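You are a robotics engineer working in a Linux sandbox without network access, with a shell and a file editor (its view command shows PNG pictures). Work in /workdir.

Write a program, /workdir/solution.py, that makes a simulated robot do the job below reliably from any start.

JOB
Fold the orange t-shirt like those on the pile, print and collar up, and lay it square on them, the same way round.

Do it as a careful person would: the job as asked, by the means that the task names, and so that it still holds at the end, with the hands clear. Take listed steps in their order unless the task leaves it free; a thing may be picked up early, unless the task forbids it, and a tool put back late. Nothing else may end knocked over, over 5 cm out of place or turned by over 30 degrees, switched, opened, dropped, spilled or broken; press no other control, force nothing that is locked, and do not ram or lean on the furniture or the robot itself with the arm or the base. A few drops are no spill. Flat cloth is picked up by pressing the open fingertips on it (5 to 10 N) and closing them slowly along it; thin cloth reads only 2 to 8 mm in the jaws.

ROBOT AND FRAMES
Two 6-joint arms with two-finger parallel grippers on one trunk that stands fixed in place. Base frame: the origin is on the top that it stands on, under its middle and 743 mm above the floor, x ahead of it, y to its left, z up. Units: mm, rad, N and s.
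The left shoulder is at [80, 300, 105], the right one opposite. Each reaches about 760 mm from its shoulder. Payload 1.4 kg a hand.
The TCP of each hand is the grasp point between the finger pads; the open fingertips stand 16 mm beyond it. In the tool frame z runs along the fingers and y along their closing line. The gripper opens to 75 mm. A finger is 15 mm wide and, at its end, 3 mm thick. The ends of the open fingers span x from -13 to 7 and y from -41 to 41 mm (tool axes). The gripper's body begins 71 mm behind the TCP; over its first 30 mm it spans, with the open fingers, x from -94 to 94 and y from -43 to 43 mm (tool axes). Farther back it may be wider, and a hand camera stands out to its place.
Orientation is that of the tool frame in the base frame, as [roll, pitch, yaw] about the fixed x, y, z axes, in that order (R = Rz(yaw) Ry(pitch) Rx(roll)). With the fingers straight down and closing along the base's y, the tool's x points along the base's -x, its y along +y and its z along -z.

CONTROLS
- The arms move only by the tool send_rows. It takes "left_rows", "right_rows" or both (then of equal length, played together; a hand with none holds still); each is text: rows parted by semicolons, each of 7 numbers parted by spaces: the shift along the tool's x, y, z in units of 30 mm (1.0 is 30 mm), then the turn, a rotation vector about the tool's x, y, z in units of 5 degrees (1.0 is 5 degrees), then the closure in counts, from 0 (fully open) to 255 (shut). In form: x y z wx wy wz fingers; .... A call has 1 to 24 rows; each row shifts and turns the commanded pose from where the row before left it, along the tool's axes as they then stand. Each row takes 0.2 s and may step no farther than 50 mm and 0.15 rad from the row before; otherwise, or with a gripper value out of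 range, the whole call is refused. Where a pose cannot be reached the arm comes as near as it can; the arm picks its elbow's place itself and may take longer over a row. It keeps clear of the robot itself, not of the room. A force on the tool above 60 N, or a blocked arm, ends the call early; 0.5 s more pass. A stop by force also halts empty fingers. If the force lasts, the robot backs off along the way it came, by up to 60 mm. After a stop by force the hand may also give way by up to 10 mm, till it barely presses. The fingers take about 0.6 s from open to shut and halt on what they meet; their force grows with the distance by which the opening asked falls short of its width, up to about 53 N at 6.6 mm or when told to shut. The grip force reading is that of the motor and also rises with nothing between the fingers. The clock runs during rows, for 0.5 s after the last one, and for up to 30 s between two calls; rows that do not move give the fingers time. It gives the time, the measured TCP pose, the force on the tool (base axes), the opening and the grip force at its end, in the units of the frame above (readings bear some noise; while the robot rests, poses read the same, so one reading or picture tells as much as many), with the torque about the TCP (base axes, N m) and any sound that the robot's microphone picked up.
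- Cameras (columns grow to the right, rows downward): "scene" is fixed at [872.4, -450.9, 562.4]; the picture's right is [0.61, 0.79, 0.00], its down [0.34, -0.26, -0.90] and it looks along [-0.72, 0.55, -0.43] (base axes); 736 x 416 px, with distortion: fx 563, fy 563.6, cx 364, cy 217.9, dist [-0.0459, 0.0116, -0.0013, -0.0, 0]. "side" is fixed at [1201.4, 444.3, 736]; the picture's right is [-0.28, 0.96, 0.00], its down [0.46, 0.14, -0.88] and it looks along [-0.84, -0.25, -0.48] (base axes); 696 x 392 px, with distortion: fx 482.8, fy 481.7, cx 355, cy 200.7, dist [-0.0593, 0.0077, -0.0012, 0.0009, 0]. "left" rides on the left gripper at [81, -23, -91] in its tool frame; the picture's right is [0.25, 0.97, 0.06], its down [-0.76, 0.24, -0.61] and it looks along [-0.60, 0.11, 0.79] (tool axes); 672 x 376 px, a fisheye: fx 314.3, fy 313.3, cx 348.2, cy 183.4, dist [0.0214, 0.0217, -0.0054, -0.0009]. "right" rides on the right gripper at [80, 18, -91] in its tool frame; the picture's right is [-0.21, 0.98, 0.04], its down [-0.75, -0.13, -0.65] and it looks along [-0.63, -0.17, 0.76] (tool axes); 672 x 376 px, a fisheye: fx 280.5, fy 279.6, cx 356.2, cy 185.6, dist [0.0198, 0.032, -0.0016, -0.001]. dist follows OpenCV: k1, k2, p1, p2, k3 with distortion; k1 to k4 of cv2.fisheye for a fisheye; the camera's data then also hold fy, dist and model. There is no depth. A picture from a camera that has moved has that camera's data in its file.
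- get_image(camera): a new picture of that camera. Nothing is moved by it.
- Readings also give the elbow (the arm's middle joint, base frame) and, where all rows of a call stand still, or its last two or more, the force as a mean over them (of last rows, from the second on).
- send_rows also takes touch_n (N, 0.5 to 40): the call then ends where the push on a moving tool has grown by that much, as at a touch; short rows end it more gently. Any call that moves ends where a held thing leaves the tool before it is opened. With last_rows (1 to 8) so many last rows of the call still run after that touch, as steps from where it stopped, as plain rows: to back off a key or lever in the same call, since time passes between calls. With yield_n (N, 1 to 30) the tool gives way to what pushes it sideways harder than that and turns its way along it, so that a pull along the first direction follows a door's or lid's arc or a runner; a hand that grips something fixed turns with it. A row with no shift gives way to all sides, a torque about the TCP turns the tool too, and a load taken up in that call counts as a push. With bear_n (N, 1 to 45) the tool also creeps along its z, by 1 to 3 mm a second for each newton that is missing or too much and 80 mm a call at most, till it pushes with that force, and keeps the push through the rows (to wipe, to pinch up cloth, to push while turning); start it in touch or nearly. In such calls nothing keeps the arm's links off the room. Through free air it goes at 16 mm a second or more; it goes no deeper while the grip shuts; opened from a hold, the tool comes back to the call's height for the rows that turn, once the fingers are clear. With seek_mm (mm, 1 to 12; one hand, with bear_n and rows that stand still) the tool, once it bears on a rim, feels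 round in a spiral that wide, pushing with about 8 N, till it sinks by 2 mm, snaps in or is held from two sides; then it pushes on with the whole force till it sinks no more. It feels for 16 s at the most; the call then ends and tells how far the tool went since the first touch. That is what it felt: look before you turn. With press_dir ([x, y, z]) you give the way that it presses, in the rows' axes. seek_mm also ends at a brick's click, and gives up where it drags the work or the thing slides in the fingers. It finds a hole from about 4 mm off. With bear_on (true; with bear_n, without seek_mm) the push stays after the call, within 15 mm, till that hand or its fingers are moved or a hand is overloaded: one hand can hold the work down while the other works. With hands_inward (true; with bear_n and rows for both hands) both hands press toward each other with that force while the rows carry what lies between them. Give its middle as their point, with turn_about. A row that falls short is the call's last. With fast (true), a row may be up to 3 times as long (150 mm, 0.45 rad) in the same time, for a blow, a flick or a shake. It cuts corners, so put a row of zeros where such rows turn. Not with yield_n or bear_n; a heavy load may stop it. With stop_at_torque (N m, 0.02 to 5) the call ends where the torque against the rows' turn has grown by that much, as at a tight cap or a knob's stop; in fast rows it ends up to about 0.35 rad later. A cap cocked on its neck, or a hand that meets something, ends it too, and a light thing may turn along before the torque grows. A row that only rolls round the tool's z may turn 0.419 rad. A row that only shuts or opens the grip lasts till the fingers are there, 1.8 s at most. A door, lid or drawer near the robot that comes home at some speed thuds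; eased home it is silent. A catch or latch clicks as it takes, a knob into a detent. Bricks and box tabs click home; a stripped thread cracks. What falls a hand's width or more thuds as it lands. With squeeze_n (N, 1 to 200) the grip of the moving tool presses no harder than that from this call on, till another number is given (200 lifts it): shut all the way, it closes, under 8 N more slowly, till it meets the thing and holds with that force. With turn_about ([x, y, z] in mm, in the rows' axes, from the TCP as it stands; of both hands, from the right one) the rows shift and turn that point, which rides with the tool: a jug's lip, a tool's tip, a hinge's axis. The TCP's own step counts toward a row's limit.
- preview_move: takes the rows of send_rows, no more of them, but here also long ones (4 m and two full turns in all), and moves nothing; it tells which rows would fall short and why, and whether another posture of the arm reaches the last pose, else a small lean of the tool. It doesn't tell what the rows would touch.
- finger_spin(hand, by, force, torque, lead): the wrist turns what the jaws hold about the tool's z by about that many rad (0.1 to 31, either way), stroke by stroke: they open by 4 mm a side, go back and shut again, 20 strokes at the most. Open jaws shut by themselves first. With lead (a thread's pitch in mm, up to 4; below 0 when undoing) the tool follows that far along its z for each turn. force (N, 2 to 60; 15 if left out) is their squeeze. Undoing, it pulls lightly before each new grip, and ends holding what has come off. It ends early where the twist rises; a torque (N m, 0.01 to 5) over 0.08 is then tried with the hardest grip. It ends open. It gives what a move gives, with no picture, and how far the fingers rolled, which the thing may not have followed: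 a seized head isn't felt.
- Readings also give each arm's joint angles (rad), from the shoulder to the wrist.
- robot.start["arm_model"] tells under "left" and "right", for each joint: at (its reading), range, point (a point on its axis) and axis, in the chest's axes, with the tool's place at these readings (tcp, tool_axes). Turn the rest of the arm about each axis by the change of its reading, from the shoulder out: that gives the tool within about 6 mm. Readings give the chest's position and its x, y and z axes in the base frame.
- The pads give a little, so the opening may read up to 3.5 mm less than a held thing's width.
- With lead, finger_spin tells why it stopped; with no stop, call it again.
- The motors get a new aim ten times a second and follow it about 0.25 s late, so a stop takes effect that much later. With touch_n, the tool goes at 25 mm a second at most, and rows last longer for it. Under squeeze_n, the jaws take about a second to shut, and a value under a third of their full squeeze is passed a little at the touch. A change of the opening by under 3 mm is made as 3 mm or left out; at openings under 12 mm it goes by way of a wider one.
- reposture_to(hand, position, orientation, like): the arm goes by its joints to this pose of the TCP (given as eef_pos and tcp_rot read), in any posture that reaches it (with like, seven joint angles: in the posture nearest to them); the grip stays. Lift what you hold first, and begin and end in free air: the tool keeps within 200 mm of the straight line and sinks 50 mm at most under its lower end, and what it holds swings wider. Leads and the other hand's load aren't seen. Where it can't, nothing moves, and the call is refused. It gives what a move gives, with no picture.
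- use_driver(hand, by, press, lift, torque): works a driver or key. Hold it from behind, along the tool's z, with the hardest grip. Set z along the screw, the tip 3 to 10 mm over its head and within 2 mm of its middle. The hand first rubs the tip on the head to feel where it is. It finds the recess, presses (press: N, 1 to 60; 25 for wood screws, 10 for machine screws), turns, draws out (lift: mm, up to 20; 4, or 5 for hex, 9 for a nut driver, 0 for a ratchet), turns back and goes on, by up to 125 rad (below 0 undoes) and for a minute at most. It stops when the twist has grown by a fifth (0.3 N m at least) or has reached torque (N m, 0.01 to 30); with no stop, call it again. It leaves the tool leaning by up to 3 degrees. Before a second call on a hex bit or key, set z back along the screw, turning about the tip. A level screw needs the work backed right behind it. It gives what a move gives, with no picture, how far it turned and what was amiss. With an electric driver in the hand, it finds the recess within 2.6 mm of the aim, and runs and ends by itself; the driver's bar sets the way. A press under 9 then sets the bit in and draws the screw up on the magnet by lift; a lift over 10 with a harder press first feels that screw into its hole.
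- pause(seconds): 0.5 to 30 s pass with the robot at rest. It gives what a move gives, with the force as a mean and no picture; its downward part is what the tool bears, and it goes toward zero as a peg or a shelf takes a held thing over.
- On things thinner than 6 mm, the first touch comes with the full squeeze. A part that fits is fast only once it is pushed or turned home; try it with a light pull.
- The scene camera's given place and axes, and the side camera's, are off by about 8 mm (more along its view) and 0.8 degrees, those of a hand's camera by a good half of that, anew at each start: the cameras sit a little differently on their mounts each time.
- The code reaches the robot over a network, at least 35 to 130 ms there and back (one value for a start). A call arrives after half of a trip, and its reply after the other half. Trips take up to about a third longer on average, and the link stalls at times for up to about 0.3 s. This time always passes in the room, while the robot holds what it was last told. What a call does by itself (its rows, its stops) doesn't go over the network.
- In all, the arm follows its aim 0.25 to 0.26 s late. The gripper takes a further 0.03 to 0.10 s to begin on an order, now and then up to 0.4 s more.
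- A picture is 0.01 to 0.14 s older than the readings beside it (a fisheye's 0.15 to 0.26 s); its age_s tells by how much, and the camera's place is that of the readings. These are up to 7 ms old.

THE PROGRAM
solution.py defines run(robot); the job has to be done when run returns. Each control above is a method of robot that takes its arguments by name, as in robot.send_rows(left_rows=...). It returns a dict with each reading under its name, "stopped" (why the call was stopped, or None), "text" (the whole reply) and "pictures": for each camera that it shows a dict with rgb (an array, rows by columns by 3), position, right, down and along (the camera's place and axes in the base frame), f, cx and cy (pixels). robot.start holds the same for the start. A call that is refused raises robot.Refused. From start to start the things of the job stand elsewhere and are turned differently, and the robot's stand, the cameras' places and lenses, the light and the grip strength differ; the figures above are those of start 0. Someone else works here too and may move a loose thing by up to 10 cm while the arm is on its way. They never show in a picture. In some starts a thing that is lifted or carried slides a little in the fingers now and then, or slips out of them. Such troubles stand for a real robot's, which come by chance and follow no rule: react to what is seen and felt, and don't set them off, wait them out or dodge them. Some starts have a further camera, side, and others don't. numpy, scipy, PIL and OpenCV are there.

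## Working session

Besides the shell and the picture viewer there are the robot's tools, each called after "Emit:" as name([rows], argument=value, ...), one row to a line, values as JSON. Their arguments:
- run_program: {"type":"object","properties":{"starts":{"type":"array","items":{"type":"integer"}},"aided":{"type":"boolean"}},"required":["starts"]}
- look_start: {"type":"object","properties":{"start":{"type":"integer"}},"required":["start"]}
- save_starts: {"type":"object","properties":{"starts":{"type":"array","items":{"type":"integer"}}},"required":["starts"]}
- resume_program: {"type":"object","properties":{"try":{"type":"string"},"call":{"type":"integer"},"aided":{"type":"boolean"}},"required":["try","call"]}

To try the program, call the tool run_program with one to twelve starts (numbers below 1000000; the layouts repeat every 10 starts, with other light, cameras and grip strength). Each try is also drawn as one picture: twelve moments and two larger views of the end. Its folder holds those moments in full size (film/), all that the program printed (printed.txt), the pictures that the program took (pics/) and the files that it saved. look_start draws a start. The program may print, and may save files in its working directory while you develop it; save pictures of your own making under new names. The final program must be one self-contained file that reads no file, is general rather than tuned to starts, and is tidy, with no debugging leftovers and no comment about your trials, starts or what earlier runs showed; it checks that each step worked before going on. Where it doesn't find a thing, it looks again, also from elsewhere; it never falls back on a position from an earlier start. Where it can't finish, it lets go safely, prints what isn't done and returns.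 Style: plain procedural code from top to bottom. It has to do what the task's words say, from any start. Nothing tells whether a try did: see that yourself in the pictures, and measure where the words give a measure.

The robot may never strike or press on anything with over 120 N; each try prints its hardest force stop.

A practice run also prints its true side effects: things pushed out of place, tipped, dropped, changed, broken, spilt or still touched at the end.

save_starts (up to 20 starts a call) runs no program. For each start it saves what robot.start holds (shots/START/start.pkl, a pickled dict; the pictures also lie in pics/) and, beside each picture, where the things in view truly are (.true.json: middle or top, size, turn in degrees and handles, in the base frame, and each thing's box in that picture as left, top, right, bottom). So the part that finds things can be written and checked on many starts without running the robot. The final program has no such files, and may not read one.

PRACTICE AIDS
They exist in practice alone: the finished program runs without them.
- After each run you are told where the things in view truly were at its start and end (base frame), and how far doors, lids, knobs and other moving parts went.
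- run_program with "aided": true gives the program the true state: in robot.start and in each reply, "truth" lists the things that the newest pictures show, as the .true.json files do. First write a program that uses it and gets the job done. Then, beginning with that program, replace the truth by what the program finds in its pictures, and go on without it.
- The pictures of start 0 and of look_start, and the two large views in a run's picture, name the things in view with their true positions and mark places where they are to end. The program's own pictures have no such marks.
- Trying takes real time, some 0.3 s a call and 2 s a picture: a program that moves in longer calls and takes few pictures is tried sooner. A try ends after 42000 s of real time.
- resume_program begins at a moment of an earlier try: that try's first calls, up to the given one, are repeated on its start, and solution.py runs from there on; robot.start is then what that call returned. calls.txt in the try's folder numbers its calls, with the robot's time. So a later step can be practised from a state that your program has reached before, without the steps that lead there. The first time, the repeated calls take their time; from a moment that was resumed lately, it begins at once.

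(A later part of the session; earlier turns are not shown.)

```bash
cd /workdir && cat src/c_move.py src/d_find.py
```

```text
# ---------------------------------------------------------------- moving the arms

PARKED = np.array([0.0, 0.0, 1.65, 1.35, 0.0, 0.0])
TRAVEL_HEIGHT = 115.0


def settle(rig, hand):
    """Makes the arm's command agree with where it stands, so that rows start from a known pose."""
    reply = rig["reply"]
    rig["joints"][hand] = read_joints(reply, hand)
    rig["unsettled"].discard(hand)
    try:
        rig["reply"] = rig["robot"].reposture_to(hand=hand, position=list(reply[hand + "_eef_pos"]), orientation=list(reply[hand + "_tcp_rot"]))
    except rig["robot"].Refused:
        print("The %s arm goes on from its readings." % hand)


def rows_text(hand, q, way):
    """Rows that lead the tool from the motor angles q through the (motor angles, opening) entries of a way."""
    p, R = forward(hand, q)
    rows = []
    for q, opening in way:
        p1, R1 = forward(hand, q)
        step = [*(R.T @ (p1 - p) / 30), *(np.degrees(turn_of(R.T @ R1)) / 5)]
        rows.append(" ".join("%.5f" % v for v in step) + " %d" % round(np.clip(255 * (1 - opening / 75), 0, 255)))
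        p, R = p1, R1
    return ";".join(rows)


def stride(hand, a, b):
    """The length of the move from the motor angles a to b, in full rows, by its quickest part."""
    poses = [forward(hand, a + t * (b - a)) for t in np.linspace(0, 1, 7)]
    return 6 * max(max(np.linalg.norm(p1 - p) / 50, np.linalg.norm(turn_of(R.T @ R1)) / 0.15) for (p, R), (p1, R1) in zip(poses, poses[1:]))


def follow(rig, ways, pace=0.9):
    """Plays ways of equal length on one or both hands. Tells whether they ran to their end."""
    for hand in [hand for hand in ways if hand in rig["unsettled"] and rig["reply"][hand + "_eef_pos"][2] > 70]:
        settle(rig, hand)
    fine = {hand: [(rig["joints"][hand], rig["opening"][hand])] for hand in ways}
    for entries in zip(*ways.values()):
        count = int(max(stride(hand, fine[hand][-1][0], q) for hand, (q, _) in zip(ways, entries)) / pace) + 1
        for hand, (q, opening) in zip(ways, entries):
            last = fine[hand][-1][0]
            fine[hand] += [(last + (q - last) * (k + 1) / count, opening) for k in range(count)]
    for first in range(1, len(next(iter(fine.values()))), 24):
        parts = {hand: way[first:first + 24] for hand, way in fine.items()}
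        rows = {hand + "_rows": rows_text(hand, rig["joints"][hand], part) for hand, part in parts.items()}
        rig["reply"] = reply = rig["robot"].send_rows(**rows, **({"fast": True} if pace > 1 else {}))
        short = dict(re.findall(r"(left|right) hand out of reach[^:]*: row (\d+)", reply["text"]))
        for hand, part in parts.items():
            rig["joints"][hand], rig["opening"][hand] = part[min([len(part), *map(int, short.values())]) - 1]
            if reply["stopped"] or hand in short:
                rig["joints"][hand] = read_joints(reply, hand)
        if reply["stopped"] or short:
            rig["unsettled"].update(ways)
            return False
    return True


def within_reach(rig, ways):
    """Whether the robot would let the arms take these motor angles, one after the other."""
    rows = {}
    for hand, way in ways.items():
        q = rig["joints"][hand]
        rows[hand + "_rows"] = rows_text(hand, q, [(q, 40.0) for q in [*np.linspace(q, way[0], 9)[1:-1], *way]])
    try:
        text = rig["robot"].preview_move(**rows)["text"]
    except rig["robot"].Refused:
        return True
    return all(int(row) < 8 for listed in re.findall(r"fall short: row ([\d, ]+)", text) for row in listed.split(","))


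def free_way(rig, goals):
    """The least gap on the way to these motor angles, when all joints turn together."""
    return min(clearance({hand: q + t * (goals.get(hand, q) - q) for hand, q in rig["joints"].items()}) for t in np.linspace(0.1, 1, 10))


def lifted_way(rig, hand, goal, opening):
    """A way to these motor angles on which the fingertips stay over what stands on the table."""
    start = rig["joints"][hand]
    ends = [tip_pose(rig, hand, q)[0] for q in (start, goal)]
    way = []
    for t in (0.12, 0.35, 0.65, 0.9):
        q = start + t * (goal - start)
        tip, R = tip_pose(rig, hand, q)
        floor = min([rig["table"] + TRAVEL_HEIGHT] + [end[2] + np.linalg.norm((tip - end)[:2]) for end in ends])
        way.append((q if tip[2] >= floor else joints_for(rig, hand, np.r_[tip[:2], floor], R, q), opening))
    return way + [(goal, opening)]


def travel(rig, goals, openings=None):
    """Moves empty hands through free air: together if they keep clear of each other, else in turn or by way of parking."""
    parking = [{hand: parked(rig, hand)} for hand in HANDS]
    singles = [{hand: q} for hand, q in goals.items()]
    plans = [[goals], singles, singles[::-1], parking + singles, parking[::-1] + singles, parking + singles[::-1], parking[::-1] + singles[::-1]]
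    needed = min(15.0, clearance(rig["joints"]) - 3, clearance({**rig["joints"], **goals}) - 3)
    for plan in plans:
        states = itertools.accumulate(plan, lambda joints, stage: {**joints, **stage}, initial=rig["joints"])
        if all(free_way({"joints": joints}, stage) > needed for joints, stage in zip(states, plan)):
            break
    else:
        raise Unfinished("the arms are in each other's way")
    for stage in plan:
        ways = {hand: lifted_way(rig, hand, q, (openings or {}).get(hand, 0.0)) for hand, q in stage.items()}
        if not follow(rig, ways, pace=2.0):
            return False
    return True


def apart(rig, joints):
    """Motor angles near the given ones at which the hands stand farther from each other, if they are close."""
    if gap(*(arm_balls(hand, q) for hand, q in joints.items())) > 50:
        return joints
    poses = {hand: tip_pose(rig, hand, q) for hand, q in joints.items()}
    return {hand: joints_for(rig, hand, tip + 70 * unit(tip - poses[OTHER[hand]][0]) + 25 * UP, R, joints[hand]) for hand, (tip, R) in poses.items()}


def step_apart(rig):
    return follow(rig, {hand: [(q, rig["opening"][hand])] for hand, q in apart(rig, rig["joints"]).items()})


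def room_gap(rig, balls):
    """How far the balls stay inside the part of the room that is known to be free of walls."""
    return -(balls[..., :2] @ rig["room"][:, :2].T + rig["room"][:, 2] + balls[..., 3:]).max((-1, -2))


def rolling_gap(rig, hand, q):
    """The same for the arm and all that its camera sweeps when the hand rolls."""
    balls = arm_balls(hand, q)
    return room_gap(rig, np.r_[balls, [[*balls[HAND.start, :3], 140]]])


def parked(rig, hand):
    """The arm drawn in, and turned away from a wall if there may be one."""
    for bearing in np.linspace(0, -0.5 * np.sign(BASE[hand][1]), 11):
        q = np.r_[bearing, PARKED[1:5], rig["joints"][hand][5]]
        if rolling_gap(rig, hand, q) > 0:
            break
    return q


def view_joints(rig, hand, target, eye, roll):
    """Motor angles that bring the hand's camera near the place `eye`, with the target in the part that the fingers leave free."""
    others = np.r_[MAST_BALLS, arm_balls(OTHER[hand], parked(rig, OTHER[hand]))]

    def misses(q):
        place, axes = camera_pose(rig, hand, q)
        ray = unit(axes.T @ (target - place))
        balls = arm_balls(hand, q)
        room = min(gap(balls, others) - 40, gap(balls[HAND], balls[UPPER_ARM]) - 30, rolling_gap(rig, hand, q),
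                   (balls[HAND, 2] - balls[HAND, 3]).min() - TRAVEL_HEIGHT)
        return np.r_[(place - eye) / [200, 200, 70], 2 * ray[0], 4 * (ray[1] + 0.32), 2 * (q[5] - roll), min(room, 0) / 5]

    low = np.maximum(Q_LOW + 0.05, [-9, 0, 0.6, -9, -9, -9])
    guess = np.clip([angle_of(eye[:2] - BASE[hand]) / 2, 0.3, 1.2, 1.3, 0, roll], low + 0.01, Q_HIGH - 0.06)
    return least_squares(misses, guess, bounds=(low, Q_HIGH - 0.03), max_nfev=25, ftol=1e-3).x


def look(rig, hand, target, eye, roll):
    """A view of the target by this hand's camera, with the other arm parked."""
    goals = {hand: view_joints(rig, hand, np.asarray(target, float), np.asarray(eye, float), roll), OTHER[hand]: parked(rig, OTHER[hand])}
    if not travel(rig, goals) and not travel(rig, goals):
        raise Unfinished("the %s arm is blocked" % hand)
    rig["reply"] = rig["robot"].pause(seconds=0.5)
    return take_view(rig, hand)


def make_rig(robot):
    reply = robot.start
    fixed = {camera: np.array(picture["position"][:2]) for camera, picture in reply.get("pictures", {}).items() if camera not in HANDS}
    joints = {hand: read_joints(reply, hand) for hand in HANDS}
    return {"robot": robot, "reply": reply, "first": dict(joints), "joints": joints, "unsettled": set(HANDS), "fixed": fixed,
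            "opening": {hand: reply[hand + "_gripper_width"] for hand in HANDS}, "mount": {}, "orange": {}, "table": -5.0,
            "flaws": {**{hand: np.zeros(45) for hand in HANDS}, **{camera: np.zeros(6) for camera in fixed}}}


# ---------------------------------------------------------------- finding the table, the shirt and the pile

PLAN = make_grid([350, 0], 900, 5.0)
OWN = make_grid([0, 0], 290, 2.0)
BOARD_RIM = 18.0

# Half the outline of a shirt, from the hem to the neck: along its length and across it, from the middle of its body.
HALF_SHIRT = np.array([[-200, 151], [30, 152], [17, 187], [102, 240], [149, 160], [190, 62], [201, 51], [191, 28], [188, 1]], float)
SHIRT = np.r_[HALF_SHIRT, HALF_SHIRT[::-1] * [1, -1]]


def spot(thing, local):
    """Base-frame places of points given along and across a thing."""
    ahead = heading(thing["angle"])
    return thing["centre"] + thing["scale"] * np.asarray(local, float) @ [ahead, left_of(ahead)]


def local_of(thing, xy):
    ahead = heading(thing["angle"])
    return (np.asarray(xy) - thing["centre"]) @ np.column_stack([ahead, left_of(ahead)]) / thing["scale"]


def pose_of(thing):
    return np.r_[thing["centre"], thing["angle"]]


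def moved(thing, pose):
    return {**thing, "centre": pose[:2], "angle": pose[2]}


def with_maps(thing, chart):
    """The thing with maps of its cloth and of its height in its own frame."""
    cloth, height = (sample(chart["grid"], chart[name], spot(thing, OWN["xy"])) for name in ("cloth", "height"))
    return {**thing, "chart": chart, "cloth": cloth > 0.5, "height": height}


def edge_from(thing, local, toward):
    """Where the cloth ends, going from a point of the thing in a direction; all in the thing's own frame."""
    ray = np.asarray(local, float) + np.arange(0, 260.0)[:, None] * unit(toward)
    outside = sample(OWN, thing["cloth"], ray) < 0.5
    return ray[outside.argmax() if outside.any() else -1]


def along_outline(corners, step):
    return np.vstack([np.linspace(a, b, int(np.linalg.norm(b - a) / step) + 1, endpoint=False) for a, b in zip(corners, np.roll(corners, -1, 0))])


def filled(grid, corners):
    cells = ((corners - grid["corner"]) / grid["step"])[:, ::-1]
    return cv2.fillPoly(np.zeros(grid["xy"].shape[:2], np.uint8), [cells.round().astype(np.int32)], 1) > 0


def depth_in(mask, step):
    """How far each cell lies inside the mask; below zero outside it."""
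    return step * np.where(mask, ndimage.distance_transform_edt(mask) - 0.5, 0.5 - ndimage.distance_transform_edt(~mask))


def joined_to(mask, seeds):
    labels = ndimage.label(mask)[0]
    return mask & np.isin(labels, labels[seeds & mask])


def steep_part(rig, view):
    return np.linalg.norm(PLAN["xy"] - view["place"][:2], axis=2) < 2.4 * (view["place"][2] - rig["table"])


def table_seen(rig, view):
    """The cells of the plan in which the view shows bare table top. Its colour is taken from around the cloth."""
    steep = steep_part(rig, view)
    cloth = morph((from_above(view, "cloth", PLAN, rig["table"]) > 0.5) & steep, cv2.MORPH_OPEN, 9)
    bare = (from_above(view, "bare", PLAN, rig["table"]) > 0.99) & steep
    redness, yellowness, brightness = tones(from_above(view, "rgb", PLAN, rig["table"]))
    greenness = yellowness - redness
    ring = morph(cloth, cv2.MORPH_DILATE, 12) & bare & (greenness > 0.12)
    if ring.sum() < 200:
        return np.zeros_like(bare)
    red, yellow, bright, green = (np.median(layer[ring]) for layer in (redness, yellowness, brightness, greenness))
    table = bare & (redness < red + 0.1) & (yellowness > yellow - 0.2) & (greenness > 0.55 * green) & (np.abs(brightness - bright) < 0.5)
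    return joined_to(morph(table, cv2.MORPH_OPEN, 1), ring)


def draw_plan(rig, views, known=False):
    """Notes where the views show table, cloth and other things, and from that the part of the room that has no walls.

    known: the cells that were free table before.
    """
    table = np.any([table_seen(rig, view) for view in views], 0)
    cloth, bare = (sum(from_above(view, layer, PLAN, rig["table"]) * steep_part(rig, view) for view in views) for layer in ("cloth", "bare"))
    rig["top"] = (known | table) & ~morph((bare > 1.9) & (cloth < 0.1) & ~table, cv2.MORPH_OPEN, 3)
    rig["cloth"] = cloth > 0.5 + bare
    balls = np.vstack([arm_balls(hand, q) for hand, q in rig["first"].items()])
    rims = balls[:, None, :2] + (balls[:, None, 3:] + 25) * heading(np.arange(16) * np.pi / 8).T
    inner = morph(morph(rig["top"] | morph(rig["cloth"], cv2.MORPH_OPEN, 12), cv2.MORPH_CLOSE, 8), cv2.MORPH_ERODE, 6)
    cameras = [view["place"][:2] for view in views]
    rig["room"] = ConvexHull(np.vstack([*rims, PLAN["xy"][inner], cameras, *rig["fixed"].values()])).equations


def widest_patch(mask):
    """The middle of the widest patch in a mask of the plan, and half its width."""
    depth = depth_in(mask, PLAN["step"])
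    deepest = joined_to(depth > depth.max() - 15, depth == depth.max())
    return PLAN["xy"][deepest].mean(0).astype(float), depth.max()


def nearer_hand(xy):
    return min(HANDS, key=lambda hand: np.linalg.norm(xy - BASE[hand]))


def look_around(rig, hand, centre, stands, z=0.0):
    """Views of a place. A stand gives the aim's and the camera's offsets (outward, sideways), the camera's height and the roll."""
    sign = 1.0 if rig["joints"][hand][5] + 0.001 * BASE[hand][1] > 0 else -1.0
    out = unit(centre - BASE[hand])
    axes = np.array([out, sign * left_of(out)])
    return [look(rig, hand, [*(centre + np.array(aim) @ axes), z], [*(centre + np.array(eye) @ axes), height], sign * roll)
            for aim, eye, height, roll in stands]


WIDE_STANDS = [((0, 90), (0, 70), 450, 1.9), ((0, -90), (0, -90), 450, 1.9)]
VARIED_STANDS = [((40, 50), (60, 120), 260, 1.2), ((60, 0), (-40, 0), 240, 0.0), ((-60, 0), (-120, 0), 240, -0.3),
                 ((0, -50), (0, -120), 260, -1.2), ((0, -70), (0, -60), 420, -1.9), ((0, 90), (0, 80), 420, -1.9)]
NEAR_STANDS = [((0, 0), (-30, 95), 340, 1.9), ((0, 0), (-110, 0), 330, 1.9), ((0, 0), (10, -85), 340, 1.9)]


def survey(rig):
    """Finds the cloth, and calibrates both arms on its weave. Returns the views that were taken, and the cloth's middle."""
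    start = rig["robot"].start
    views = [make_view({**rig, "reply": start}, camera, picture) for camera, picture in start["pictures"].items()]
    draw_plan(rig, views)
    searches = [np.array(xy, float) for xy in ((330, 80), (330, -80), (380, 330), (380, -330))]
    for attempt in range(7):
        centre, radius = widest_patch(rig["cloth"])
        if radius < (110 if attempt else 50):
            centre = searches[attempt % len(searches)]
        views += look_around(rig, nearer_hand(centre), centre, WIDE_STANDS)
        draw_plan(rig, views)
        centre, radius = widest_patch(rig["cloth"])
        if radius < 110:
            continue
        near = nearer_hand(centre)
        views = look_around(rig, OTHER[near], centre, WIDE_STANDS + VARIED_STANDS)
        views += look_around(rig, near, centre, WIDE_STANDS + VARIED_STANDS)
        views += [take_view(rig, camera) for camera in rig["fixed"]]
        grid = make_grid(centre, 190, 1.4)
        marks = [weave_marks(rig, view, grid, CLOTH_TOP) for view in views]
        richest = np.argsort([-len(m["xy"]) for m in marks])[:2]
        pairs = {(min(i, j), max(i, j)) for i in range(len(views)) for j in (*richest, 0, 8, max(i - 1, 0)) if i != j}
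        ties = [link for i, j in sorted(pairs) for link in tie(marks[i], marks[j], CLOTH_TOP, 1.5, 110)]
        if len(ties) >= 15:
            calibrate(rig, ties)
            if np.percentile([link["miss"] for link in ties], 90) < 1.3 and max(np.abs(v["play"] / PLAY_SPREAD).max() for v in views) < 4:
                draw_plan(rig, views)
                return views, widest_patch(rig["cloth"])[0]
        for flaws in rig["flaws"].values():
            flaws[:] = 0
        views = views[-4:]
    raise Unfinished("no shirt was found lying open on the table")


def fresh_map(rig, views, centre, half, height, top):
    """A map of cloth that is about `height` high, with the views first brought into agreement on it."""
    grid = make_grid(centre, min(half, 200), 1.3)
    marks = [weave_marks(rig, view, grid, height) for view in views]
    ties = [link for a, b in itertools.combinations(marks, 2) for link in tie(a, b, height, min(2 * height - 8, 40), 30)]
    if ties:
        calibrate(rig, ties, play_only=True)
    return cloth_map(rig, views, centre, half, top)


def fit_outline(grid, depth, outline_of, x, extra=lambda x: []):
    """The values x, near the given ones, for which the points outline_of(x) lie best on the edge of a mask; and the misfit."""
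    def misses(step):
        return np.r_[sample(grid, depth, outline_of(x + step - 100), -60), extra(x + step - 100)]

    for softness in (25, 4):
        fit = least_squares(misses, np.full(len(x), 100.0), loss="cauchy", f_scale=softness, diff_step=0.005, max_nfev=30)
        x = x + fit.x - 100
    return x, fit.cost


def fit_shirt(chart, sides, near=None):
    """Lays the outline of a shirt, folded in to about `sides` (right, left), on the map. near: the shirt as it was last known."""
    grid = chart["grid"]
    rim = along_outline(SHIRT, 6)
    rim = rim[(rim[:, 1] > sides[0] + 15) & (rim[:, 1] < sides[1] - 15)]
    creases = np.array([[v, side] for side in sides if abs(side) < 150 for v in range(-180, 170, 20)]).reshape(-1, 2)
    depth = depth_in(chart["cloth"], grid["step"])
    middle = grid["xy"][joined_to(depth > 0.6 * depth.max(), depth == depth.max())].mean(0)

    def posed(x):
        return {"centre": x[:2], "angle": x[2] / 200, "scale": near["scale"] if near else 1 + x[3] / 200}

    def points(x):
        wider = np.sign(creases[:, 1]) * (x[3] + x[4] * creases[:, 0] / 200)
        return spot(posed(x), np.r_[rim, creases + np.outer(wider, [0, 1])])

    angles = near["angle"] + np.array([-0.5, 0, 0.5]) if near else np.arange(12) * np.pi / 6
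    fits = [fit_outline(grid, depth, points, np.r_[middle, 200 * a, 0, 0], lambda x: 0.2 * x[3:]) for a in angles]
    shirt = posed(min(fits, key=lambda fit: fit[1])[0])
    outline = np.c_[SHIRT[:, 0], np.clip(SHIRT[:, 1], *sides)]
    inside = filled(grid, spot(shirt, outline))
    cloth = joined_to(ndimage.binary_fill_holes(morph(chart["cloth"], cv2.MORPH_OPEN, 2)), inside)
    return with_maps({**shirt, "sides": list(sides), "outline": outline, "covered": cloth[inside].mean()}, {**chart, "cloth": cloth})


def packet_outline(length, width):
    half = np.array([[-length / 2, width / 2], [length / 2 - 20, width / 2], [length / 2 - 6, 64], [length / 2, 50], [length / 2 - 7, 28], [length / 2 - 8, 1]])
    return np.r_[half, half[::-1] * [1, -1]]


def fit_packet(chart, lowest):
    """The folded shirt in the map that rises over `lowest`, or None. Its collar lies at the end that the print leaves free."""
    grid, red = chart["grid"], chart["rgb"][..., 0]
    cloth = ndimage.binary_fill_holes(morph(chart["cloth"], cv2.MORPH_CLOSE, 4))
    depth = depth_in(ndimage.binary_fill_holes(morph(cloth & (chart["height"] > lowest), cv2.MORPH_CLOSE, 12)), grid["step"])
    if depth.max() < 45:
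        return None
    core = joined_to(depth > 30, depth == depth.max())
    body = cloth & (depth_in(core, grid["step"]) > -75) & ~morph(cloth & (chart["height"] < lowest), cv2.MORPH_OPEN, 6)
    body = joined_to(morph(body, cv2.MORPH_OPEN, 3), core)
    depth = depth_in(body, grid["step"])
    ink = grid["xy"][(red < 0.76 * np.median(red[core])) & (depth > 15)]
    corners = len(packet_outline(1, 1))
    blend = np.array([np.eye(corners)[k] * t + np.eye(corners)[k - 1] * (1 - t) for k in range(corners)
                      for t in (np.linspace(0.15, 0.85, 16) if k in (0, 1, corners - 1) else [0.5])])

    def posed(x):
        return {"centre": x[:2], "angle": x[2] / 100, "scale": 1.0, "size": x[3:], "outline": packet_outline(*x[3:])}

    def print_area(x):
        along, across = local_of(posed(x), ink).T
        return np.where((along < x[3] / 2 - 78) & (np.abs(across) < 62), 1, -2).sum() * grid["step"] ** 2

    fits = [fit_outline(grid, depth, lambda x: spot(posed(x), blend @ posed(x)["outline"]), np.r_[grid["xy"][core].mean(0), 100 * a, 195, 165])
            for a in np.arange(8) * np.pi / 4]
    x = min(fits, key=lambda fit: fit[1] - print_area(fit[0]))[0]
    beyond = (np.abs(local_of(posed(x), grid["xy"][body])) - x[3:] / 2).max()
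    top, peak = np.percentile(chart["height"][core], [50, 95])
    return with_maps({**posed(x), "top": top, "peak": peak, "beyond": beyond, "print": print_area(x)}, {**chart, "cloth": body})


def pile_part(rig, grid, margin):
    """The cells of a grid that the pile covers, with a margin."""
    return (np.abs(local_of(rig["pile"], grid["xy"])) < rig["pile"]["size"] / 2 + margin).all(2)


def note_free(rig, thing):
    """Notes how far each place lies inside the part of the table that holds nothing but this thing."""
    under = sample(OWN, thing["cloth"], local_of(thing, PLAN["xy"])) > 0.5
    rig["free"] = depth_in(morph(rig["top"] | under, cv2.MORPH_CLOSE, 4) & ~pile_part(rig, PLAN, BOARD_RIM), PLAN["step"])


def see_folded(rig, centre, height, lowest):
    """The folded shirt that lies about there and about so high, or None. The camera follows it if it lies aside."""
    for _ in range(3):
        views = look_around(rig, nearer_hand(centre), centre, NEAR_STANDS, height)
        chart = fresh_map(rig, views, centre, 190, height, height + 45)
        if lowest < 10:
            chart["cloth"] &= ~pile_part(rig, chart["grid"], 8)
            draw_plan(rig, views, rig["top"])
        packet = fit_packet(chart, lowest)
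        if packet is None or np.linalg.norm(packet["centre"] - centre) < 45:
            break
        centre = packet["centre"]
    return packet


def find_pile(rig, views, shirt):
    """Notes the pile of folded shirts, which is looked for in these views first, and then all round the shirt."""
    aside = np.abs(local_of(shirt, PLAN["xy"]) / (np.abs(shirt["outline"]).max(0) - [0, 60])).max(2) > 1
    aside &= ~morph(filled(PLAN, spot(shirt, shirt["outline"])), cv2.MORPH_DILATE, 4)
    for search in (None, (600, 300), (600, -300), (480, 560), (480, -560), (650, 0)):
        if search:
            views = look_around(rig, nearer_hand(search), np.array(search, float), WIDE_STANDS)
        cloth, bare = (sum(from_above(view, layer, PLAN, rig["table"] + 45) for view in views) for layer in ("cloth", "bare"))
        centre, radius = widest_patch(morph(cloth > 0.5 + bare, cv2.MORPH_CLOSE, 4) & aside & (np.linalg.norm(PLAN["xy"], axis=2) < 950))
        pile = see_folded(rig, centre, 48, 28) if radius > 35 else None
        if pile and pile["print"] > 1500 and 130 < pile["size"][1] < pile["size"][0] < 240:
            rig["pile"] = pile
            return
    raise Unfinished("the pile of folded shirts was not found")


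def see_shirt(rig, shirt):
    """The shirt as it lies now, near where it was thought to be."""
    for _ in range(3):
        views = [view for hand in HANDS for view in look_around(rig, hand, shirt["centre"], WIDE_STANDS)]
        folds = sum(abs(side) < 150 for side in shirt["sides"])
        chart = fresh_map(rig, views, shirt["centre"], 300, 8 + 5 * folds, 55)
        chart["cloth"] &= ~pile_part(rig, chart["grid"], 8)
        before, shirt = shirt["centre"], fit_shirt(chart, shirt["sides"], shirt)
        if np.linalg.norm(shirt["centre"] - before) < 50:
            break
    draw_plan(rig, views, rig["top"])
    note_free(rig, shirt)
    return shirt


def see_packet(rig, packet):
    """The folded shirt as it lies on the table now, near where it was thought to be."""
    packet = see_folded(rig, packet["centre"], 30, 3) or see_folded(rig, packet["centre"] + [-40, 0], 30, 3)
    if packet is None:
        raise Unfinished("the folded shirt was lost from sight")
    note_free(rig, packet)
    return packet


def find_things(rig):
    """Finds the table, the pile and the shirt. Returns the shirt."""
    views, centre = survey(rig)
    high = [view for view in views if view["camera"] in HANDS and view["place"][2] > 350]
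    shirt = fit_shirt(cloth_map(rig, high[:2] + high[-2:], centre, 300, 40), (-300, 300))
    find_pile(rig, views, shirt)
    return see_shirt(rig, shirt)
```

```bash
cd /workdir && cat src/e_grip.py
```

```text
# ---------------------------------------------------------------- gripping and leading cloth

PRESS = 7.0
SLIDE_PRESS = 3.5
BITE = 24.0
OBSTACLE_HEIGHT = 72.0


def tool_axes(closing, lean=0.0):
    """Fingers down and closing along this heading, then leaned about the closing line."""
    return turn(np.multiply.outer(closing, UP)) @ [[0, 1, 0], [1, 0, 0], [0, 0, -1]] @ turn(np.multiply.outer(lean, AXES[1]))


def pinch_axes(out, twists, twist_cost=1.0):
    """The tool axes that can pinch an edge which faces the heading `out`, and their costs."""
    flip, twist, lean = np.array(list(itertools.product((0, np.pi), twists, np.linspace(-0.8, 0.8, 9)))).T
    return tool_axes(out + flip + twist, lean), twist_cost * twist ** 2 + 0.7 * lean ** 2


def make_grip(tips, opening, axes, turns=0.0, out=(0, 0), shares=((1.0, 0.0),)):
    """A grip: the fingertips' course with the hand's turn at each place, and the heading of the edge that is pinched.

    axes gives the tool axes to choose from, with their costs; shares gives parts of the turns that will do, with theirs.
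    """
    return {"tips": np.array(tips), "turns": np.zeros_like(tips) + turns, "opening": opening, "axes": axes, "out": np.array(out), "shares": shares}


def check_points(grip):
    """A few places and turns of a grip: with the fingers still open, along its course, and over its end."""
    picks = np.r_[0, np.linspace(0, len(grip["tips"]) - 1, 7).round(), -1].astype(int)
    tips = grip["tips"][picks]
    tips[0, :2] += 0.5 * grip["opening"] * grip["out"]
    tips[-1, 2] += 50
    return tips, grip["turns"][picks]


def obstacle_gap(rig, balls):
    """How far the balls stay from all that may stand on the table."""
    beside, over = sample(PLAN, rig["free"], balls[..., :2], -50), balls[..., 2] - rig["table"] - OBSTACLE_HEIGHT
    return (np.where((beside > 0) & (over > 0), np.hypot(beside, over), np.maximum(beside, over)) - balls[..., 3]).min(-1)


def tightest(rig, balls):
    """An arm's least gap to the robot itself, the table, and things on it."""
    low = (balls[..., WRIST_AND_PALM, 2] - balls[..., WRIST_AND_PALM, 3]).min(-1) - rig["table"]
    return np.minimum.reduce([own_gap(balls) - 10, 2 * low + 10, obstacle_gap(rig, balls[..., FROM_WRIST, :])])


def crowding(rig, balls):
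    """A cost for an arm that comes close to anything, or to where walls may be."""
    return (np.minimum(tightest(rig, balls) - 18, 0) / 12) ** 2 + (np.minimum(room_gap(rig, balls), 0) / 200) ** 2


def hand_choices(rig, hand, grip, count):
    """The best ways in which this hand can make a grip: costs, the grip with tool axes R and its turns, balls at the check points."""
    (axes, costs), (shares, more) = grip["axes"], np.array(grip["shares"]).T
    tips, turns = check_points(grip)
    q = inverse(hand, tips, turn(shares[:, None, None] * turns) @ axes[:, None, None]).reshape(-1, len(tips), 6)
    costs = np.add.outer(costs, more).ravel() + (overreach(q[:, :2], 0.05).max(1) / 0.06) ** 2 + 8 * (overreach(q[:, :-1]) ** 2).sum(1)
    best = np.argsort(costs)[:3 * count]
    balls = arm_balls(hand, nearest_possible(hand, q[best])).astype(np.float32)
    costs = costs[best] + crowding(rig, balls).sum(1)
    order = np.argsort(costs)[:count]
    grips = [{**grip, "R": axes[k // len(shares)], "turns": shares[k % len(shares)] * grip["turns"]} for k in best[order]]
    return costs[order], grips, balls[order, :, UPPER_ARM.stop:]


def plan_grips(rig, grips, count=16):
    """Ways to share one or two grips among the hands, the cheapest first: (cost, each hand's grip)."""
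    plans = []
    for order in itertools.permutations(HANDS, len(grips)):
        if grips[0].get("hand", order[0]) != order[0]:
            continue
        costs, choices, balls = zip(*(hand_choices(rig, hand, grip, count) for hand, grip in zip(order, grips)))
        total = costs[0]
        if len(grips) == 2:
            total = np.add.outer(*costs) + (np.minimum(gap(balls[0][:, None], balls[1][None]).min(-1) - 35, 0) / 12) ** 2
        for picks in np.ndindex(total.shape):
            plans.append((total[picks], {hand: choice[k] for hand, choice, k in zip(order, choices, picks)}))
    return sorted(plans, key=lambda plan: plan[0])


def course_joints(rig, hand, grip, tips, turns, q=None, level=0.0):
    way = []
    for tip, G in zip(tips, turn(turns)):
        q = joints_for(rig, hand, tip, G @ grip["R"], q, level)
        way.append(q)
    return np.array(way)


def choose(rig, plans, limit):
    """The cheapest of the plans that the robot can follow, or None if all of those cost more than the limit."""
    for cost, plan in [plans[k] for k in (0, 1, 2, 3, 5, 7, 11, 16, 24, 36, 54, 80, 120) if k < len(plans) and plans[k][0] < limit]:
        ways = {hand: course_joints(rig, hand, grip, *check_points(grip)) for hand, grip in plan.items()}
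        balls = [arm_balls(hand, way) for hand, way in ways.items()]
        if min(tightest(rig, b).min() for b in balls) > 0 and (len(balls) == 1 or gap(*balls).min() > 12) and within_reach(rig, ways):
            return plan
    return None


def approach(rig, goals, openings):
    """Brings hands to the given motor angles, two of them from apart. A hand without a goal is parked."""
    first = apart(rig, {hand: goals.get(hand, parked(rig, hand)) for hand in HANDS})
    return travel(rig, first, openings) and follow(rig, {hand: [(q, openings[hand])] for hand, q in goals.items()})


def pressing(hand, q, force):
    """The motor angles that make the soft joints press the fingertips down with this force."""
    places, frames = link_frames(hand, q)
    tip = places[5] + frames[5] @ (TCP + TIP)
    torques = np.cross(np.einsum("jab,jb->ja", frames, AXES), tip - places) @ (-force * UP)
    return np.clip(q + torques / STIFFNESS, Q_LOW - 0.02, Q_HIGH + 0.02)


def pinch_joints(rig, hand, grip, opening, height):
    """Motor angles at which the inner finger stands over the grip's place, whatever the opening."""
    R = grip["R"]
    outward = R[:, 1] * np.sign(R[:2, 1] @ grip["out"])
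    return joints_for(rig, hand, grip["tips"][0] + outward * max(opening - 5, 0) / 2 + height * UP, R, level=300)


def touch_down(rig, plan, force):
    """Brings the open fingertips down on their places. Returns how much higher than reckoned each hand met them, or None."""
    openings = {hand: grip["opening"] for hand, grip in plan.items()}
    stops = [(height, 0) for height in (75, 45, 20, 6)] + [(-1, 0.3), (-2, 0.7), (-3, 1.0)]
    ways = {hand: [(pressing(hand, pinch_joints(rig, hand, grip, grip["opening"], height), share * force), grip["opening"]) for height, share in stops]
            for hand, grip in plan.items()}
    if not approach(rig, {hand: way[0][0] for hand, way in ways.items()}, openings) or not follow(rig, ways):
        return None
    return {hand: tip_pose(rig, hand, read_joints(rig["reply"], hand))[0][2] - grip["tips"][0, 2] for hand, grip in plan.items()}


def pinch(rig, plan):
    """Presses the open fingertips down astride the edges, and sweeps the outer fingers in. Tells whether all hands hold cloth."""
    felt = touch_down(rig, plan, PRESS)
    if not felt:
        return False
    shares = [*np.linspace(1, 0, int(max(grip["opening"] for grip in plan.values()) / 5) + 1), 0]
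    ways = {hand: [(pressing(hand, pinch_joints(rig, hand, grip, share * grip["opening"], felt[hand]), PRESS + 0.1 * (k % 2)), share * grip["opening"])
                   for k, share in enumerate(shares)] for hand, grip in plan.items()}
    return follow(rig, ways) and holding(rig, plan)


def holding(rig, hands):
    return all(rig["reply"][hand + "_gripper_width"] > 0.7 for hand in hands)


def lead(rig, plan, part):
    """Leads the gripped cloth along a part of its course. Tells whether it is still held."""
    ways = {hand: [(q, 0.0) for q in course_joints(rig, hand, grip, grip["tips"][part], grip["turns"][part], rig["joints"][hand])]
            for hand, grip in plan.items()}
    return follow(rig, ways) and holding(rig, plan)


def let_go(rig, hands, opening=28.0):
    """Opens the fingers and draws them out of the cloth the way they point."""
    ways = {}
    for hand in hands:
        q, ways[hand] = read_joints(rig["reply"], hand), []
        tip, R = tip_pose(rig, hand, q)
        upper = R[:, 1] * R[2, 1]
        for share, back, lift in ((0.5, 0.2, 0), (1, 0.5, 0), (1, 3, 0), (1, 14, 0), (1, 28, 4), (1, 36, 30), (1, 36, 60)):
            q = joints_for(rig, hand, tip + upper * share * opening / 2 - back * R[:, 2] + lift * UP, R, q)
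            ways[hand].append((q, share * opening))
    follow(rig, ways)
    step_apart(rig)


def slide_grip(rig, thing, at, goal, opening):
    """A press on a point of a thing that is then slid to another place and angle."""
    poses = np.linspace(pose_of(thing), pose_of(goal), 13)
    tips = [np.r_[spot(moved(thing, pose), at), rig["table"] + 2] for pose in poses]
    return make_grip(tips, opening, pinch_axes(0, np.arange(8) * np.pi / 8, 0.0), np.outer(poses[:, 2] - thing["angle"], UP))


def slide(rig, plan):
    """Presses open fingertips lightly on the cloth and slides it along."""
    felt = touch_down(rig, plan, SLIDE_PRESS)
    if felt:
        ways = {hand: course_joints(rig, hand, grip, grip["tips"] + felt[hand] * UP, grip["turns"], level=300) for hand, grip in plan.items()}
        follow(rig, {hand: [(pressing(hand, q, SLIDE_PRESS), plan[hand]["opening"]) for q in way] for hand, way in ways.items()}, pace=0.6)
    rise(rig, plan)


def rise(rig, hands):
    """Lifts the hands straight up from where they are."""
    ways = {}
    for hand in hands:
        q = read_joints(rig["reply"], hand)
        tip, R = tip_pose(rig, hand, q)
        ways[hand] = [(joints_for(rig, hand, tip + height * UP, R, q), rig["opening"][hand]) for height in (0, 6, 30, 90)]
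    follow(rig, ways)
    step_apart(rig)
```

```bash
cd /workdir && cat src/f_fold.py src/g_stack.py
```

```text
# ---------------------------------------------------------------- making room for a step

def footing(rig, outline, poses):
    """Costs for an outline that lies beyond the free table at these poses (x, y, angle)."""
    ahead = np.moveaxis(heading(poses[..., 2, None]), 0, -1)
    xy = poses[..., None, :2] + outline[:, :1] * ahead + outline[:, 1:] * ahead[..., ::-1] * [-1, 1]
    return ((np.minimum(sample(PLAN, rig["free"], xy, -50) - 10, 0) / 25) ** 2).sum(-1)


def best_place(rig, thing, grips_at):
    """Where the thing should be slid so that the grips that grips_at gives for it are easy: the cost, and the thing there."""
    outline = along_outline(thing["outline"] * thing["scale"], 45)
    here = pose_of(thing)
    steps = np.stack(np.meshgrid(np.arange(-15, 16), np.arange(-22, 23), np.arange(-18, 19)), -1).reshape(-1, 3)
    moves = steps * [20, 20, np.pi / 18]
    inside = sample(PLAN, rig["free"], here[:2] + moves[:, :2]) > 0.4 * np.ptp(outline[outline[:, 0] < 0, 1])
    steps, moves = steps[inside], moves[inside]
    effort = np.linalg.norm(moves / [700, 700, 2.5], axis=1) + 0.4 * moves.any(1) + footing(rig, outline, here + moves)
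    steps, moves, effort = (a[effort < 12] for a in (steps, moves, effort))
    for t in (0.2, 0.4, 0.6, 0.8):
        effort += 0.15 * np.maximum(footing(rig, outline, here + t * moves) - footing(rig, outline, here), 0)
    costs = {}

    def cost_at(k):
        if k not in costs:
            costs[k] = effort[k] + plan_grips(rig, grips_at(moved(thing, here + moves[k])), 8)[0][0]
        return costs[k]

    left, least = effort.copy(), 50.0
    while len(left) and left.min() < least and len(costs) < 300:
        k = left.argmin()
        least = min(least, cost_at(k))
        left[np.abs(steps - steps[k]).sum(1) <= (2 if costs[k] < 15 else 4)] = np.inf
    for _ in range(3):
        for best in sorted(costs, key=costs.get)[:2]:
            for k in np.flatnonzero((np.abs(steps - steps[best]).sum(1) == 1) & (effort < costs[best])):
                cost_at(k)
    if not costs:
        return np.inf, thing
    best = min(costs, key=costs.get)
    return costs[best], moved(thing, here + moves[best])


def shift(rig, thing, goal):
    """Slides the thing toward a goal, as far as the arms reach in one go. Returns it where it should lie then."""
    here, there = pose_of(thing), pose_of(goal)
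    if "sides" in thing:
        across = np.clip(thing["sides"], -135, 135) + [35, -35]
        presses = [[(110, 0), (-110, 0)], [(100, across[0]), (-100, across[1])], [(100, across[1]), (-100, across[0])]]
        presses += [[(20, across[0]), (20, across[1])]] * int(np.ptp(across) > 180)
    else:
        presses = [[(0, 0)]]
    for share, limit in ((1, 4), (0.6, 4), (1, 15), (0.6, 15), (0.35, 60)):
        move = share * (there - here)
        end = moved(thing, here + move + np.r_[8 * unit(move[:2]), np.clip(move[2] / 3, -0.12, 0.12)])
        plans = [plan for points in presses for plan in plan_grips(rig, [slide_grip(rig, thing, at, end, 90 - 15 * len(points)) for at in points])]
        plan = choose(rig, sorted(plans, key=lambda plan: plan[0]), limit)
        if plan:
            slide(rig, plan)
            return moved(thing, here + move)
    return thing


def make_room(rig, thing, grips_at, see):
    """Slides the thing till the grips that grips_at gives for it can be made. Returns the thing and the plan of the grips."""
    for attempt in range(7):
        plans = plan_grips(rig, grips_at(thing))
        cost, goal = best_place(rig, thing, grips_at)
        staying = footing(rig, along_outline(thing["outline"] * thing["scale"], 45), pose_of(thing))
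        plan = choose(rig, plans, cost - staying + 0.3 + attempt ** 2)
        if plan:
            return thing, plan
        if np.array_equal(pose_of(goal), pose_of(thing)):
            goal = moved(thing, np.r_[thing["centre"] + 25 * heading(2.4 * attempt), thing["angle"]])
        thing = see(rig, shift(rig, thing, goal))
    raise Unfinished("the shirt cannot be brought within reach")


# ---------------------------------------------------------------- folding

def fold_grip(rig, thing, at, end, landing, opening, arch, leans):
    """A pinch at a point of the thing that is led over in an arc to the point `end`, with the hand leaning ahead more and more."""
    start, end, t = spot(thing, at), spot(thing, end), np.linspace(0, 1, 13)
    out = unit(start - end)
    heights = rig["table"] + 1 + arch * np.linalg.norm(start - end) / 2 * np.sin(np.pi * t) + landing * t
    tips = np.c_[(start + end) / 2 + np.outer(np.cos(np.pi * t), start - end) / 2, heights]
    return make_grip(tips, opening, pinch_axes(angle_of(out), (-0.25, 0, 0.25), 8.0), np.outer(t, [*left_of(-out), 0]), out, leans)


def side_grips(rig, shirt, side):
    """The grips at cuff and hem that fold one side (-1 or 1) of the shirt in to the pile's width, as far as it isn't yet."""
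    crease = rig["crease"] / shirt["scale"]
    second = abs(shirt["sides"][side < 0]) < 150
    grips = []
    for along, spare, landing in ((K["cuff"], K["cuffline"], 18 + 10 * second), (-174, K["hemline"], 18)):
        edge = edge_from(shirt, (along, 0), (0, side))
        if side * edge[1] > crease + 30:
            at = edge - [0, side * BITE]
            grips.append(fold_grip(rig, shirt, at, (along, 2 * side * (crease + spare) - at[1]), landing, 42, K["sidearch"], K["sideleans"]))
    return grips


def half_grips(rig, shirt):
    """The grips at the shoulders that lay the collar over to the hem."""
    hem = edge_from(shirt, (-120, 0), (-1, 0))[0]
    grips = []
    for across in (-K["across"], K["across"]):
        at = edge_from(shirt, (120, across), (1, 0)) - [K["bite"], 0]
        end = (hem + SHIRT[:, 0].max() - at[0] + K["short"], across)
        grips.append(fold_grip(rig, shirt, at, end, K["landing"], K["bite"] + 22, K["arch"], K["leans"]))
    return grips


def fold(rig, plan):
    """Pinches, leads over and lets go. If the cloth slips out early, it is led back. Tells whether it went over."""
    over = pinch(rig, plan)
    if over and not lead(rig, plan, slice(None)):
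        hand, grip = next(iter(plan.items()))
        reached = np.linalg.norm(grip["tips"] - tip_pose(rig, hand, rig["joints"][hand])[0], axis=1).argmin()
        over = reached > len(grip["tips"]) / 2
        lead(rig, plan, slice(reached, None, 1 if over else -1))
    let_go(rig, plan)
    return over


def fold_side(rig, shirt, side):
    """Folds one side of the shirt in. Returns the shirt as it lies then."""
    for _ in range(4):
        shirt, plan = make_room(rig, shirt, lambda placed: side_grips(rig, placed, side), see_shirt)
        if fold(rig, plan):
            shirt["sides"][side > 0] = side * rig["crease"]
        shirt = see_shirt(rig, shirt)
        if not side_grips(rig, shirt, side):
            return shirt
    raise Unfinished("a side of the shirt is not folded in")


def fold_sides(rig, shirt):
    rig["crease"] = rig["pile"]["size"][1] / 2 - 5
    first = min((1, -1), key=lambda side: best_place(rig, shirt, lambda placed: side_grips(rig, placed, side))[0])
    return fold_side(rig, fold_side(rig, shirt, first), -first)


def fold_half(rig, shirt):
    """Lays the shirt's upper half over its lower one, so that print and collar come up. Returns the packet."""
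    for _ in range(4):
        shirt, plan = make_room(rig, shirt, lambda placed: half_grips(rig, placed), see_shirt)
        if fold(rig, plan):
            packet = see_packet(rig, {"centre": spot(shirt, (-100, 0))})
            if packet["print"] > 1000:
                return packet
        shirt = see_shirt(rig, shirt)
    raise Unfinished("the shirt is not folded in half")


K = dict(cuff=78, cuffline=18, hemline=6, sidearch=0.7, sideleans=((1, 0), (0.8, 0.5), (0.6, 2.0)), across=62, bite=30, short=5, landing=35, arch=0.8, leans=((0.9, 0), (0.6, 0.15), (0.3, 0.5), (0, 1.5)),
         clamp=20, depth=78, pin=True, width=0, over=25, pitch=0.0, roll=0.0, tilt=1.24, skews=(0, 0.2, -0.2, 0.4, 0.6), high=115)


# ---------------------------------------------------------------- carrying the folded shirt to the pile

def scoop_pose(rig, hold, packet, back, height, opening):
    """Fingertips and tool axes, with the lower finger so far short of its place under the packet, and so high over the table."""
    out = packet["angle"] + hold["out"]
    R = turn(np.r_[left_of(heading(out)), 0] * K["tilt"]) @ tool_axes(out + hold["flip"])
    lower = np.r_[spot(packet, hold["at"]) + back * heading(out), rig["table"] + 3 + height]
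    return lower + R[:, 1] * np.sign(R[2, 1]) * opening / 2, R


def choose_hold(rig, packet):
    """The hand, and the way in which it takes the packet from one side, that suit the pile's place best."""
    pile = rig["pile"]
    cleared = {**rig, "free": depth_in(morph((rig["free"] > 0) | pile_part(rig, PLAN, BOARD_RIM + 15), cv2.MORPH_CLOSE, 4), PLAN["step"])}
    stops = [(-K["over"], K["high"], 0), (-K["over"], 40, 0), (0, 12, 0), (K["depth"] + 15, 0, 60)]

    def cost(hold):
        tips, axes = map(np.array, zip(*(scoop_pose(rig, hold, pile, back, pile["top"] + height, opening) for back, height, opening in stops)))
        q = inverse(hold["hand"], tips, axes)
        return ((overreach(q, 0.03) / [0.15, 0.1, 0.05, 0.15]) ** 2).sum() + 0.3 * crowding(cleared, arm_balls(hold["hand"], q)).sum() + 4 * hold["skew"] ** 2

    holds = [{"hand": hand, "side": side, "flip": flip, "skew": skew, "out": side * (np.pi / 2 - skew),
              "at": np.array([K["clamp"] - 30 * skew, side * (packet["size"][1] / 2 - K["depth"] * np.cos(skew))])}
             for hand, side, flip, skew in itertools.product(HANDS, (1, -1), (0, np.pi), K["skews"])]
    for hold in holds: hold["cost"] = cost(hold)
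    return min(holds, key=cost)


def scoop_grips(rig, hold, packet):
    """The grip that slides one finger under the packet, and the other hand's, which keeps the packet from sliding off."""
    poses = [scoop_pose(rig, hold, packet, *stop) for stop in ((K["depth"] + 25, 20, 75), (40, 20, 75), (0, 20, 75), (0, 80, 0))]
    under = make_grip([tip for tip, _ in poses], 75, (poses[0][1][None], np.zeros(1)))
    at = np.r_[spot(packet, (0, -hold["side"] * (packet["size"][1] / 2 - 25))), rig["table"] + 16]
    return [{**under, "hand": hold["hand"]}, make_grip([at], 70, pinch_axes(packet["angle"], (-0.5, 0, 0.5)))][:1 + K["pin"]]


def scoop_way(rig, hold, packet, stops, force=0.0):
    """A way through stops that each give the arguments of scoop_pose."""
    hand = hold["hand"]
    return [(pressing(hand, joints_for(rig, hand, *scoop_pose(rig, hold, packet, *stop), level=300), force), stop[2]) for stop in stops]


def scoop(rig, hold, packet, plan):
    """Slides one finger under the packet and shuts the other on it. Tells whether the whole packet is held."""
    hand, other, start = hold["hand"], OTHER[hold["hand"]], K["depth"] + 25
    down = scoop_way(rig, hold, packet, [(start, height, 75) for height in (70, 40, 18, 6)])
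    goals, openings = {hand: down[0][0]}, {hand: 75}
    if K["pin"]:
        pin = [(joints_for(rig, other, plan[other]["tips"][0] + height * UP, plan[other]["R"], level=300), 70) for height in (110, 50, 20, 0)]
        goals[other], openings[other] = pin[0]
    approach(rig, goals, openings)
    if K["pin"]:
        follow(rig, {other: pin})
    follow(rig, {hand: down + scoop_way(rig, hold, packet, [(back, 0, 75) for back in (start + 0.1, *np.linspace(start, 0, 13))], 2.0)})
    if K["pin"]:
        follow(rig, {other: pin[::-1]})
    follow(rig, {hand: scoop_way(rig, hold, packet, [(0, z, max(w, K["width"])) for z, w in ((4, 60), (9, 45), (14, 30), (18, 15), (20, 0), (20.1, 0), (20.2, 0))])})
    return rig["reply"][hand + "_gripper_width"] > 5


def carry(rig, hold, packet):
    """Lifts the packet and carries it flat to over the pile."""
    hand, pile = hold["hand"], rig["pile"]
    height = pile["top"] + K["high"]
    travel(rig, {OTHER[hand]: parked(rig, OTHER[hand])})
    way = scoop_way(rig, hold, packet, [(0, 60, K["width"]), (0, height, K["width"])])
    for q in np.linspace(way[-1][0], scoop_way(rig, hold, pile, [(-K["over"], height, K["width"])])[0][0], 11)[1:]:
        tip, R = tip_pose(rig, hand, q)
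        passing = {"centre": tip[:2], "angle": angle_of(-R[:, 2]) - hold["out"], "scale": 0.0}
        way += scoop_way(rig, hold, passing, [(0, height, K["width"])])
    return follow(rig, {hand: way}, 0.7)


def lay(rig, hold):
    """Lowers the packet on the pile, a little beyond its place, draws it back there, and slides the finger out."""
    hand, pile, top = hold["hand"], rig["pile"], rig["pile"]["top"]
    over, w = K["over"], K["width"]
    follow(rig, {hand: scoop_way(rig, hold, pile, [(-over, top + 70, w), (-over, top + 42, w), (-over / 2, top + 24, w), (0, top + 12, w)])}, 0.5)
    stops = [(0, 6, 25), (0, 2, 45), (0, 0, 60), (20, 0, 60), (45, 0, 60), (70, 0, 60), (K["depth"] + 20, 0, 60), (K["depth"] + 20, 80, 60)]
    follow(rig, {hand: scoop_way(rig, hold, pile, [(back, top + height, opening) for back, height, opening in stops])})


def stack(rig, packet):
    hold = choose_hold(rig, packet)
    packet, plan = make_room(rig, packet, lambda placed: scoop_grips(rig, hold, placed), see_packet)
    scoop(rig, hold, packet, plan)
    carry(rig, hold, packet)
    lay(rig, hold)
    return see_folded(rig, rig["pile"]["centre"], rig["pile"]["top"] + 28, rig["pile"]["top"] + 3)
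```

```bash
cd /workdir/dev && cat w.py e9.py mk.py L.sh; cat queue.txt; cat ed.py
```

```text
def bare(t): return {k: v for k, v in t.items() if k != 'chart'}
def brief(t): return t and '(%d,%d) %d' % (*t['centre'], np.degrees(wrap(t['angle']))) + ''.join(' %s %s' % (k, np.round(t[k], 2)) for k in ('scale', 'covered', 'size', 'top', 'peak', 'beyond', 'print') if k in t)
def mark(rig, tag, **more):
    rig['reply'] = rig['robot'].pause(seconds=0.5)
    if 'pile' in rig: rig['pile'] = bare(rig['pile'])
    checkpoint(rig, tag, **{k: bare(v) for k, v in more.items()}); LOG[-1]['clock'] = rig['reply']['clock']
def hook(name, before=None, after=None):
    f = globals()[name]
    def g(*a, **k):
        if before: before(*a, **k)
        r = f(*a, **k)
        if after: after(r, *a, **k)
        return r
    globals()[name] = g
STAGE = ['flat']
def stage(n): STAGE[0] = TAG[0] = n
def saw(s, rig, *a):
    if not s: return print('saw nothing')
    keep_map(s['chart'], STAGE[0], [spot(s, s['outline'])] + ([spot(rig['pile'], rig['pile']['outline'])[[0, 1, -2, -1]]] if STAGE[0] == 'laid' else [])); say(rig, STAGE[0] + ' seen', []); print('   ', brief(s))
    if 'sides' in s: print('    edges', [[int(edge_from(s, (v, 0), (0, d))[1]) for v in (-180, -100, 0, 80, 150)] for d in (-1, 1)])
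def chosen(p, rig, plans, limit):
    print('choose %.1f limit %.1f' % (plans[0][0], limit), p and ([round(c, 1) for c, x in plans if x is p], {h: (g['course'][0][0][:2].round(), g['R'][:, 1], g['R'][:, 2]) for h, g in p.items()}))
hook('see_shirt', after=saw); hook('see_folded', after=saw); hook('choose', after=chosen)
hook('find_pile', lambda *a: stage('pile'), lambda *a: stage('flat'))
hook('best_place', after=lambda r, *a: print('best place %.1f' % r[0], brief(r[1])[:16]))
hook('slide', lambda *a: stage('slid'), lambda r, rig, *a: print('slide', r))
hook('pinch', after=lambda r, rig, plan: say(rig, 'pinch %s' % r, plan))
hook('lead', after=lambda r, rig, plan, *a: (say(rig, 'lead %s' % r, plan), snap(rig, 'lead', ['scene', 'side']) if P.get('pics') else 0))
hook('fold', lambda *a: stage('fold'))
hook('choose_hold', after=lambda r, *a: print('hold', r))
hook('scoop', lambda rig, h, p, *a: mark(rig, 'scoop', packet=p), lambda r, rig, h, *a: (say(rig, 'scooped', [h['hand']]), snap(rig, 'scooped', [h['hand'], 'scene', 'side'])))
hook('carry', after=lambda r, rig, h, *a: (say(rig, 'above', [h['hand']]), snap(rig, 'above', [h['hand'], 'scene', 'side'])))
hook('lay', after=lambda r, rig, h, *a: (say(rig, 'laid', [h['hand']]), stage('laid')))
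hook('fold_sides', lambda rig, s: mark(rig, 'flat', shirt=s))
hook('fold_half', lambda rig, s: mark(rig, 'strip', shirt=s))
hook('stack', lambda rig, p: mark(rig, 'packet', packet=p))

def main(rig):
    pop_variant(); K.update(P)
    stack(rig, fold_half(rig, fold_sides(rig, find_things(rig))))
    travel(rig, {h: parked(rig, h) for h in HANDS})
import sys,glob,json,os,pickle,zlib,base64
keys={tuple(int(round(v)) for v in json.load(open(f))['position']):int(f.split('/')[3]) for f in glob.glob('/workdir/shots/*/pics/000_scene.json')}
text=''.join(open(f).read() for f in sorted(glob.glob('/workdir/src/*.py')))
names=[a for a in sys.argv[1:] if '=' not in a];o=dict(a.split('=',1) for a in sys.argv[1:] if '=' in a)
if names:
    text+=''.join(open(f'/workdir/dev/{n}.py').read() for n in ['spy']+names)+f'\nKEYS={keys}\n'
    cks=[]
    for c in filter(None,o.pop('ck','').split(',')):
        run,tag=c.split(':');L=pickle.load(open(f'/workdir/runs/{run}/log.pkl','rb'))
        i=[k for k,e in enumerate(L) if 'state' in e and tag in (e['tag'],str(e['call']))][-1]
        th={t['name']:t for e in L[:i] for t in sorted(e.get('truth') or [],key=lambda t:t['centre'][2])}
        cks.append({'clock':[e['reply']['clock'] for e in L[:i] if 'reply' in e][-1],**L[i],'truth':th})
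    text+='CKS=%r\nP=%r\n'%(base64.b85encode(zlib.compress(pickle.dumps(cks))),{k:eval(v) for k,v in o.items()})
open('/workdir/solution.py','w').write(text)
# L.sh RUN START [from-pattern] [lines]
sed -n "/${3:-variant}/,\$p" /workdir/runs/$1_start$2/dbg.txt | grep -v "None \['stops so far" | sed 's/array//g;s/np.float64//g;s/out of reach, approached as far as the arm can//g;s/  */ /g;s/\. / /g;s/(\[/[/g;s/\])/]/g' | cut -c1-${W:-220} | head -${4:-40}
import re,glob
def find(pat):
    f=[p for p in sorted(glob.glob('/workdir/src/*.py')) if pat in open(p).read()]; assert len(f)==1,(pat[:70],f); return f[0]
def sub(old,new):
    path=find(old);s=open(path).read(); assert s.count(old)==1,(path,old[:60],s.count(old)); open(path,'w').write(s.replace(old,new))
def fn(name,new):
    path=find('def %s('%name);s=open(path).read()
    m=re.search(r'^def %s\(.*\n(?:(?:[ \t].*)?\n)*?(?=\n*(?:\S|\Z))'%name,s,re.M); assert m,name
    open(path,'w').write(s[:m.start()]+new.strip('\n')+'\n'+s[m.end():] if new.strip() else (s[:m.start()]+s[m.end():].lstrip('\n')).rstrip('\n')+'\n')
```

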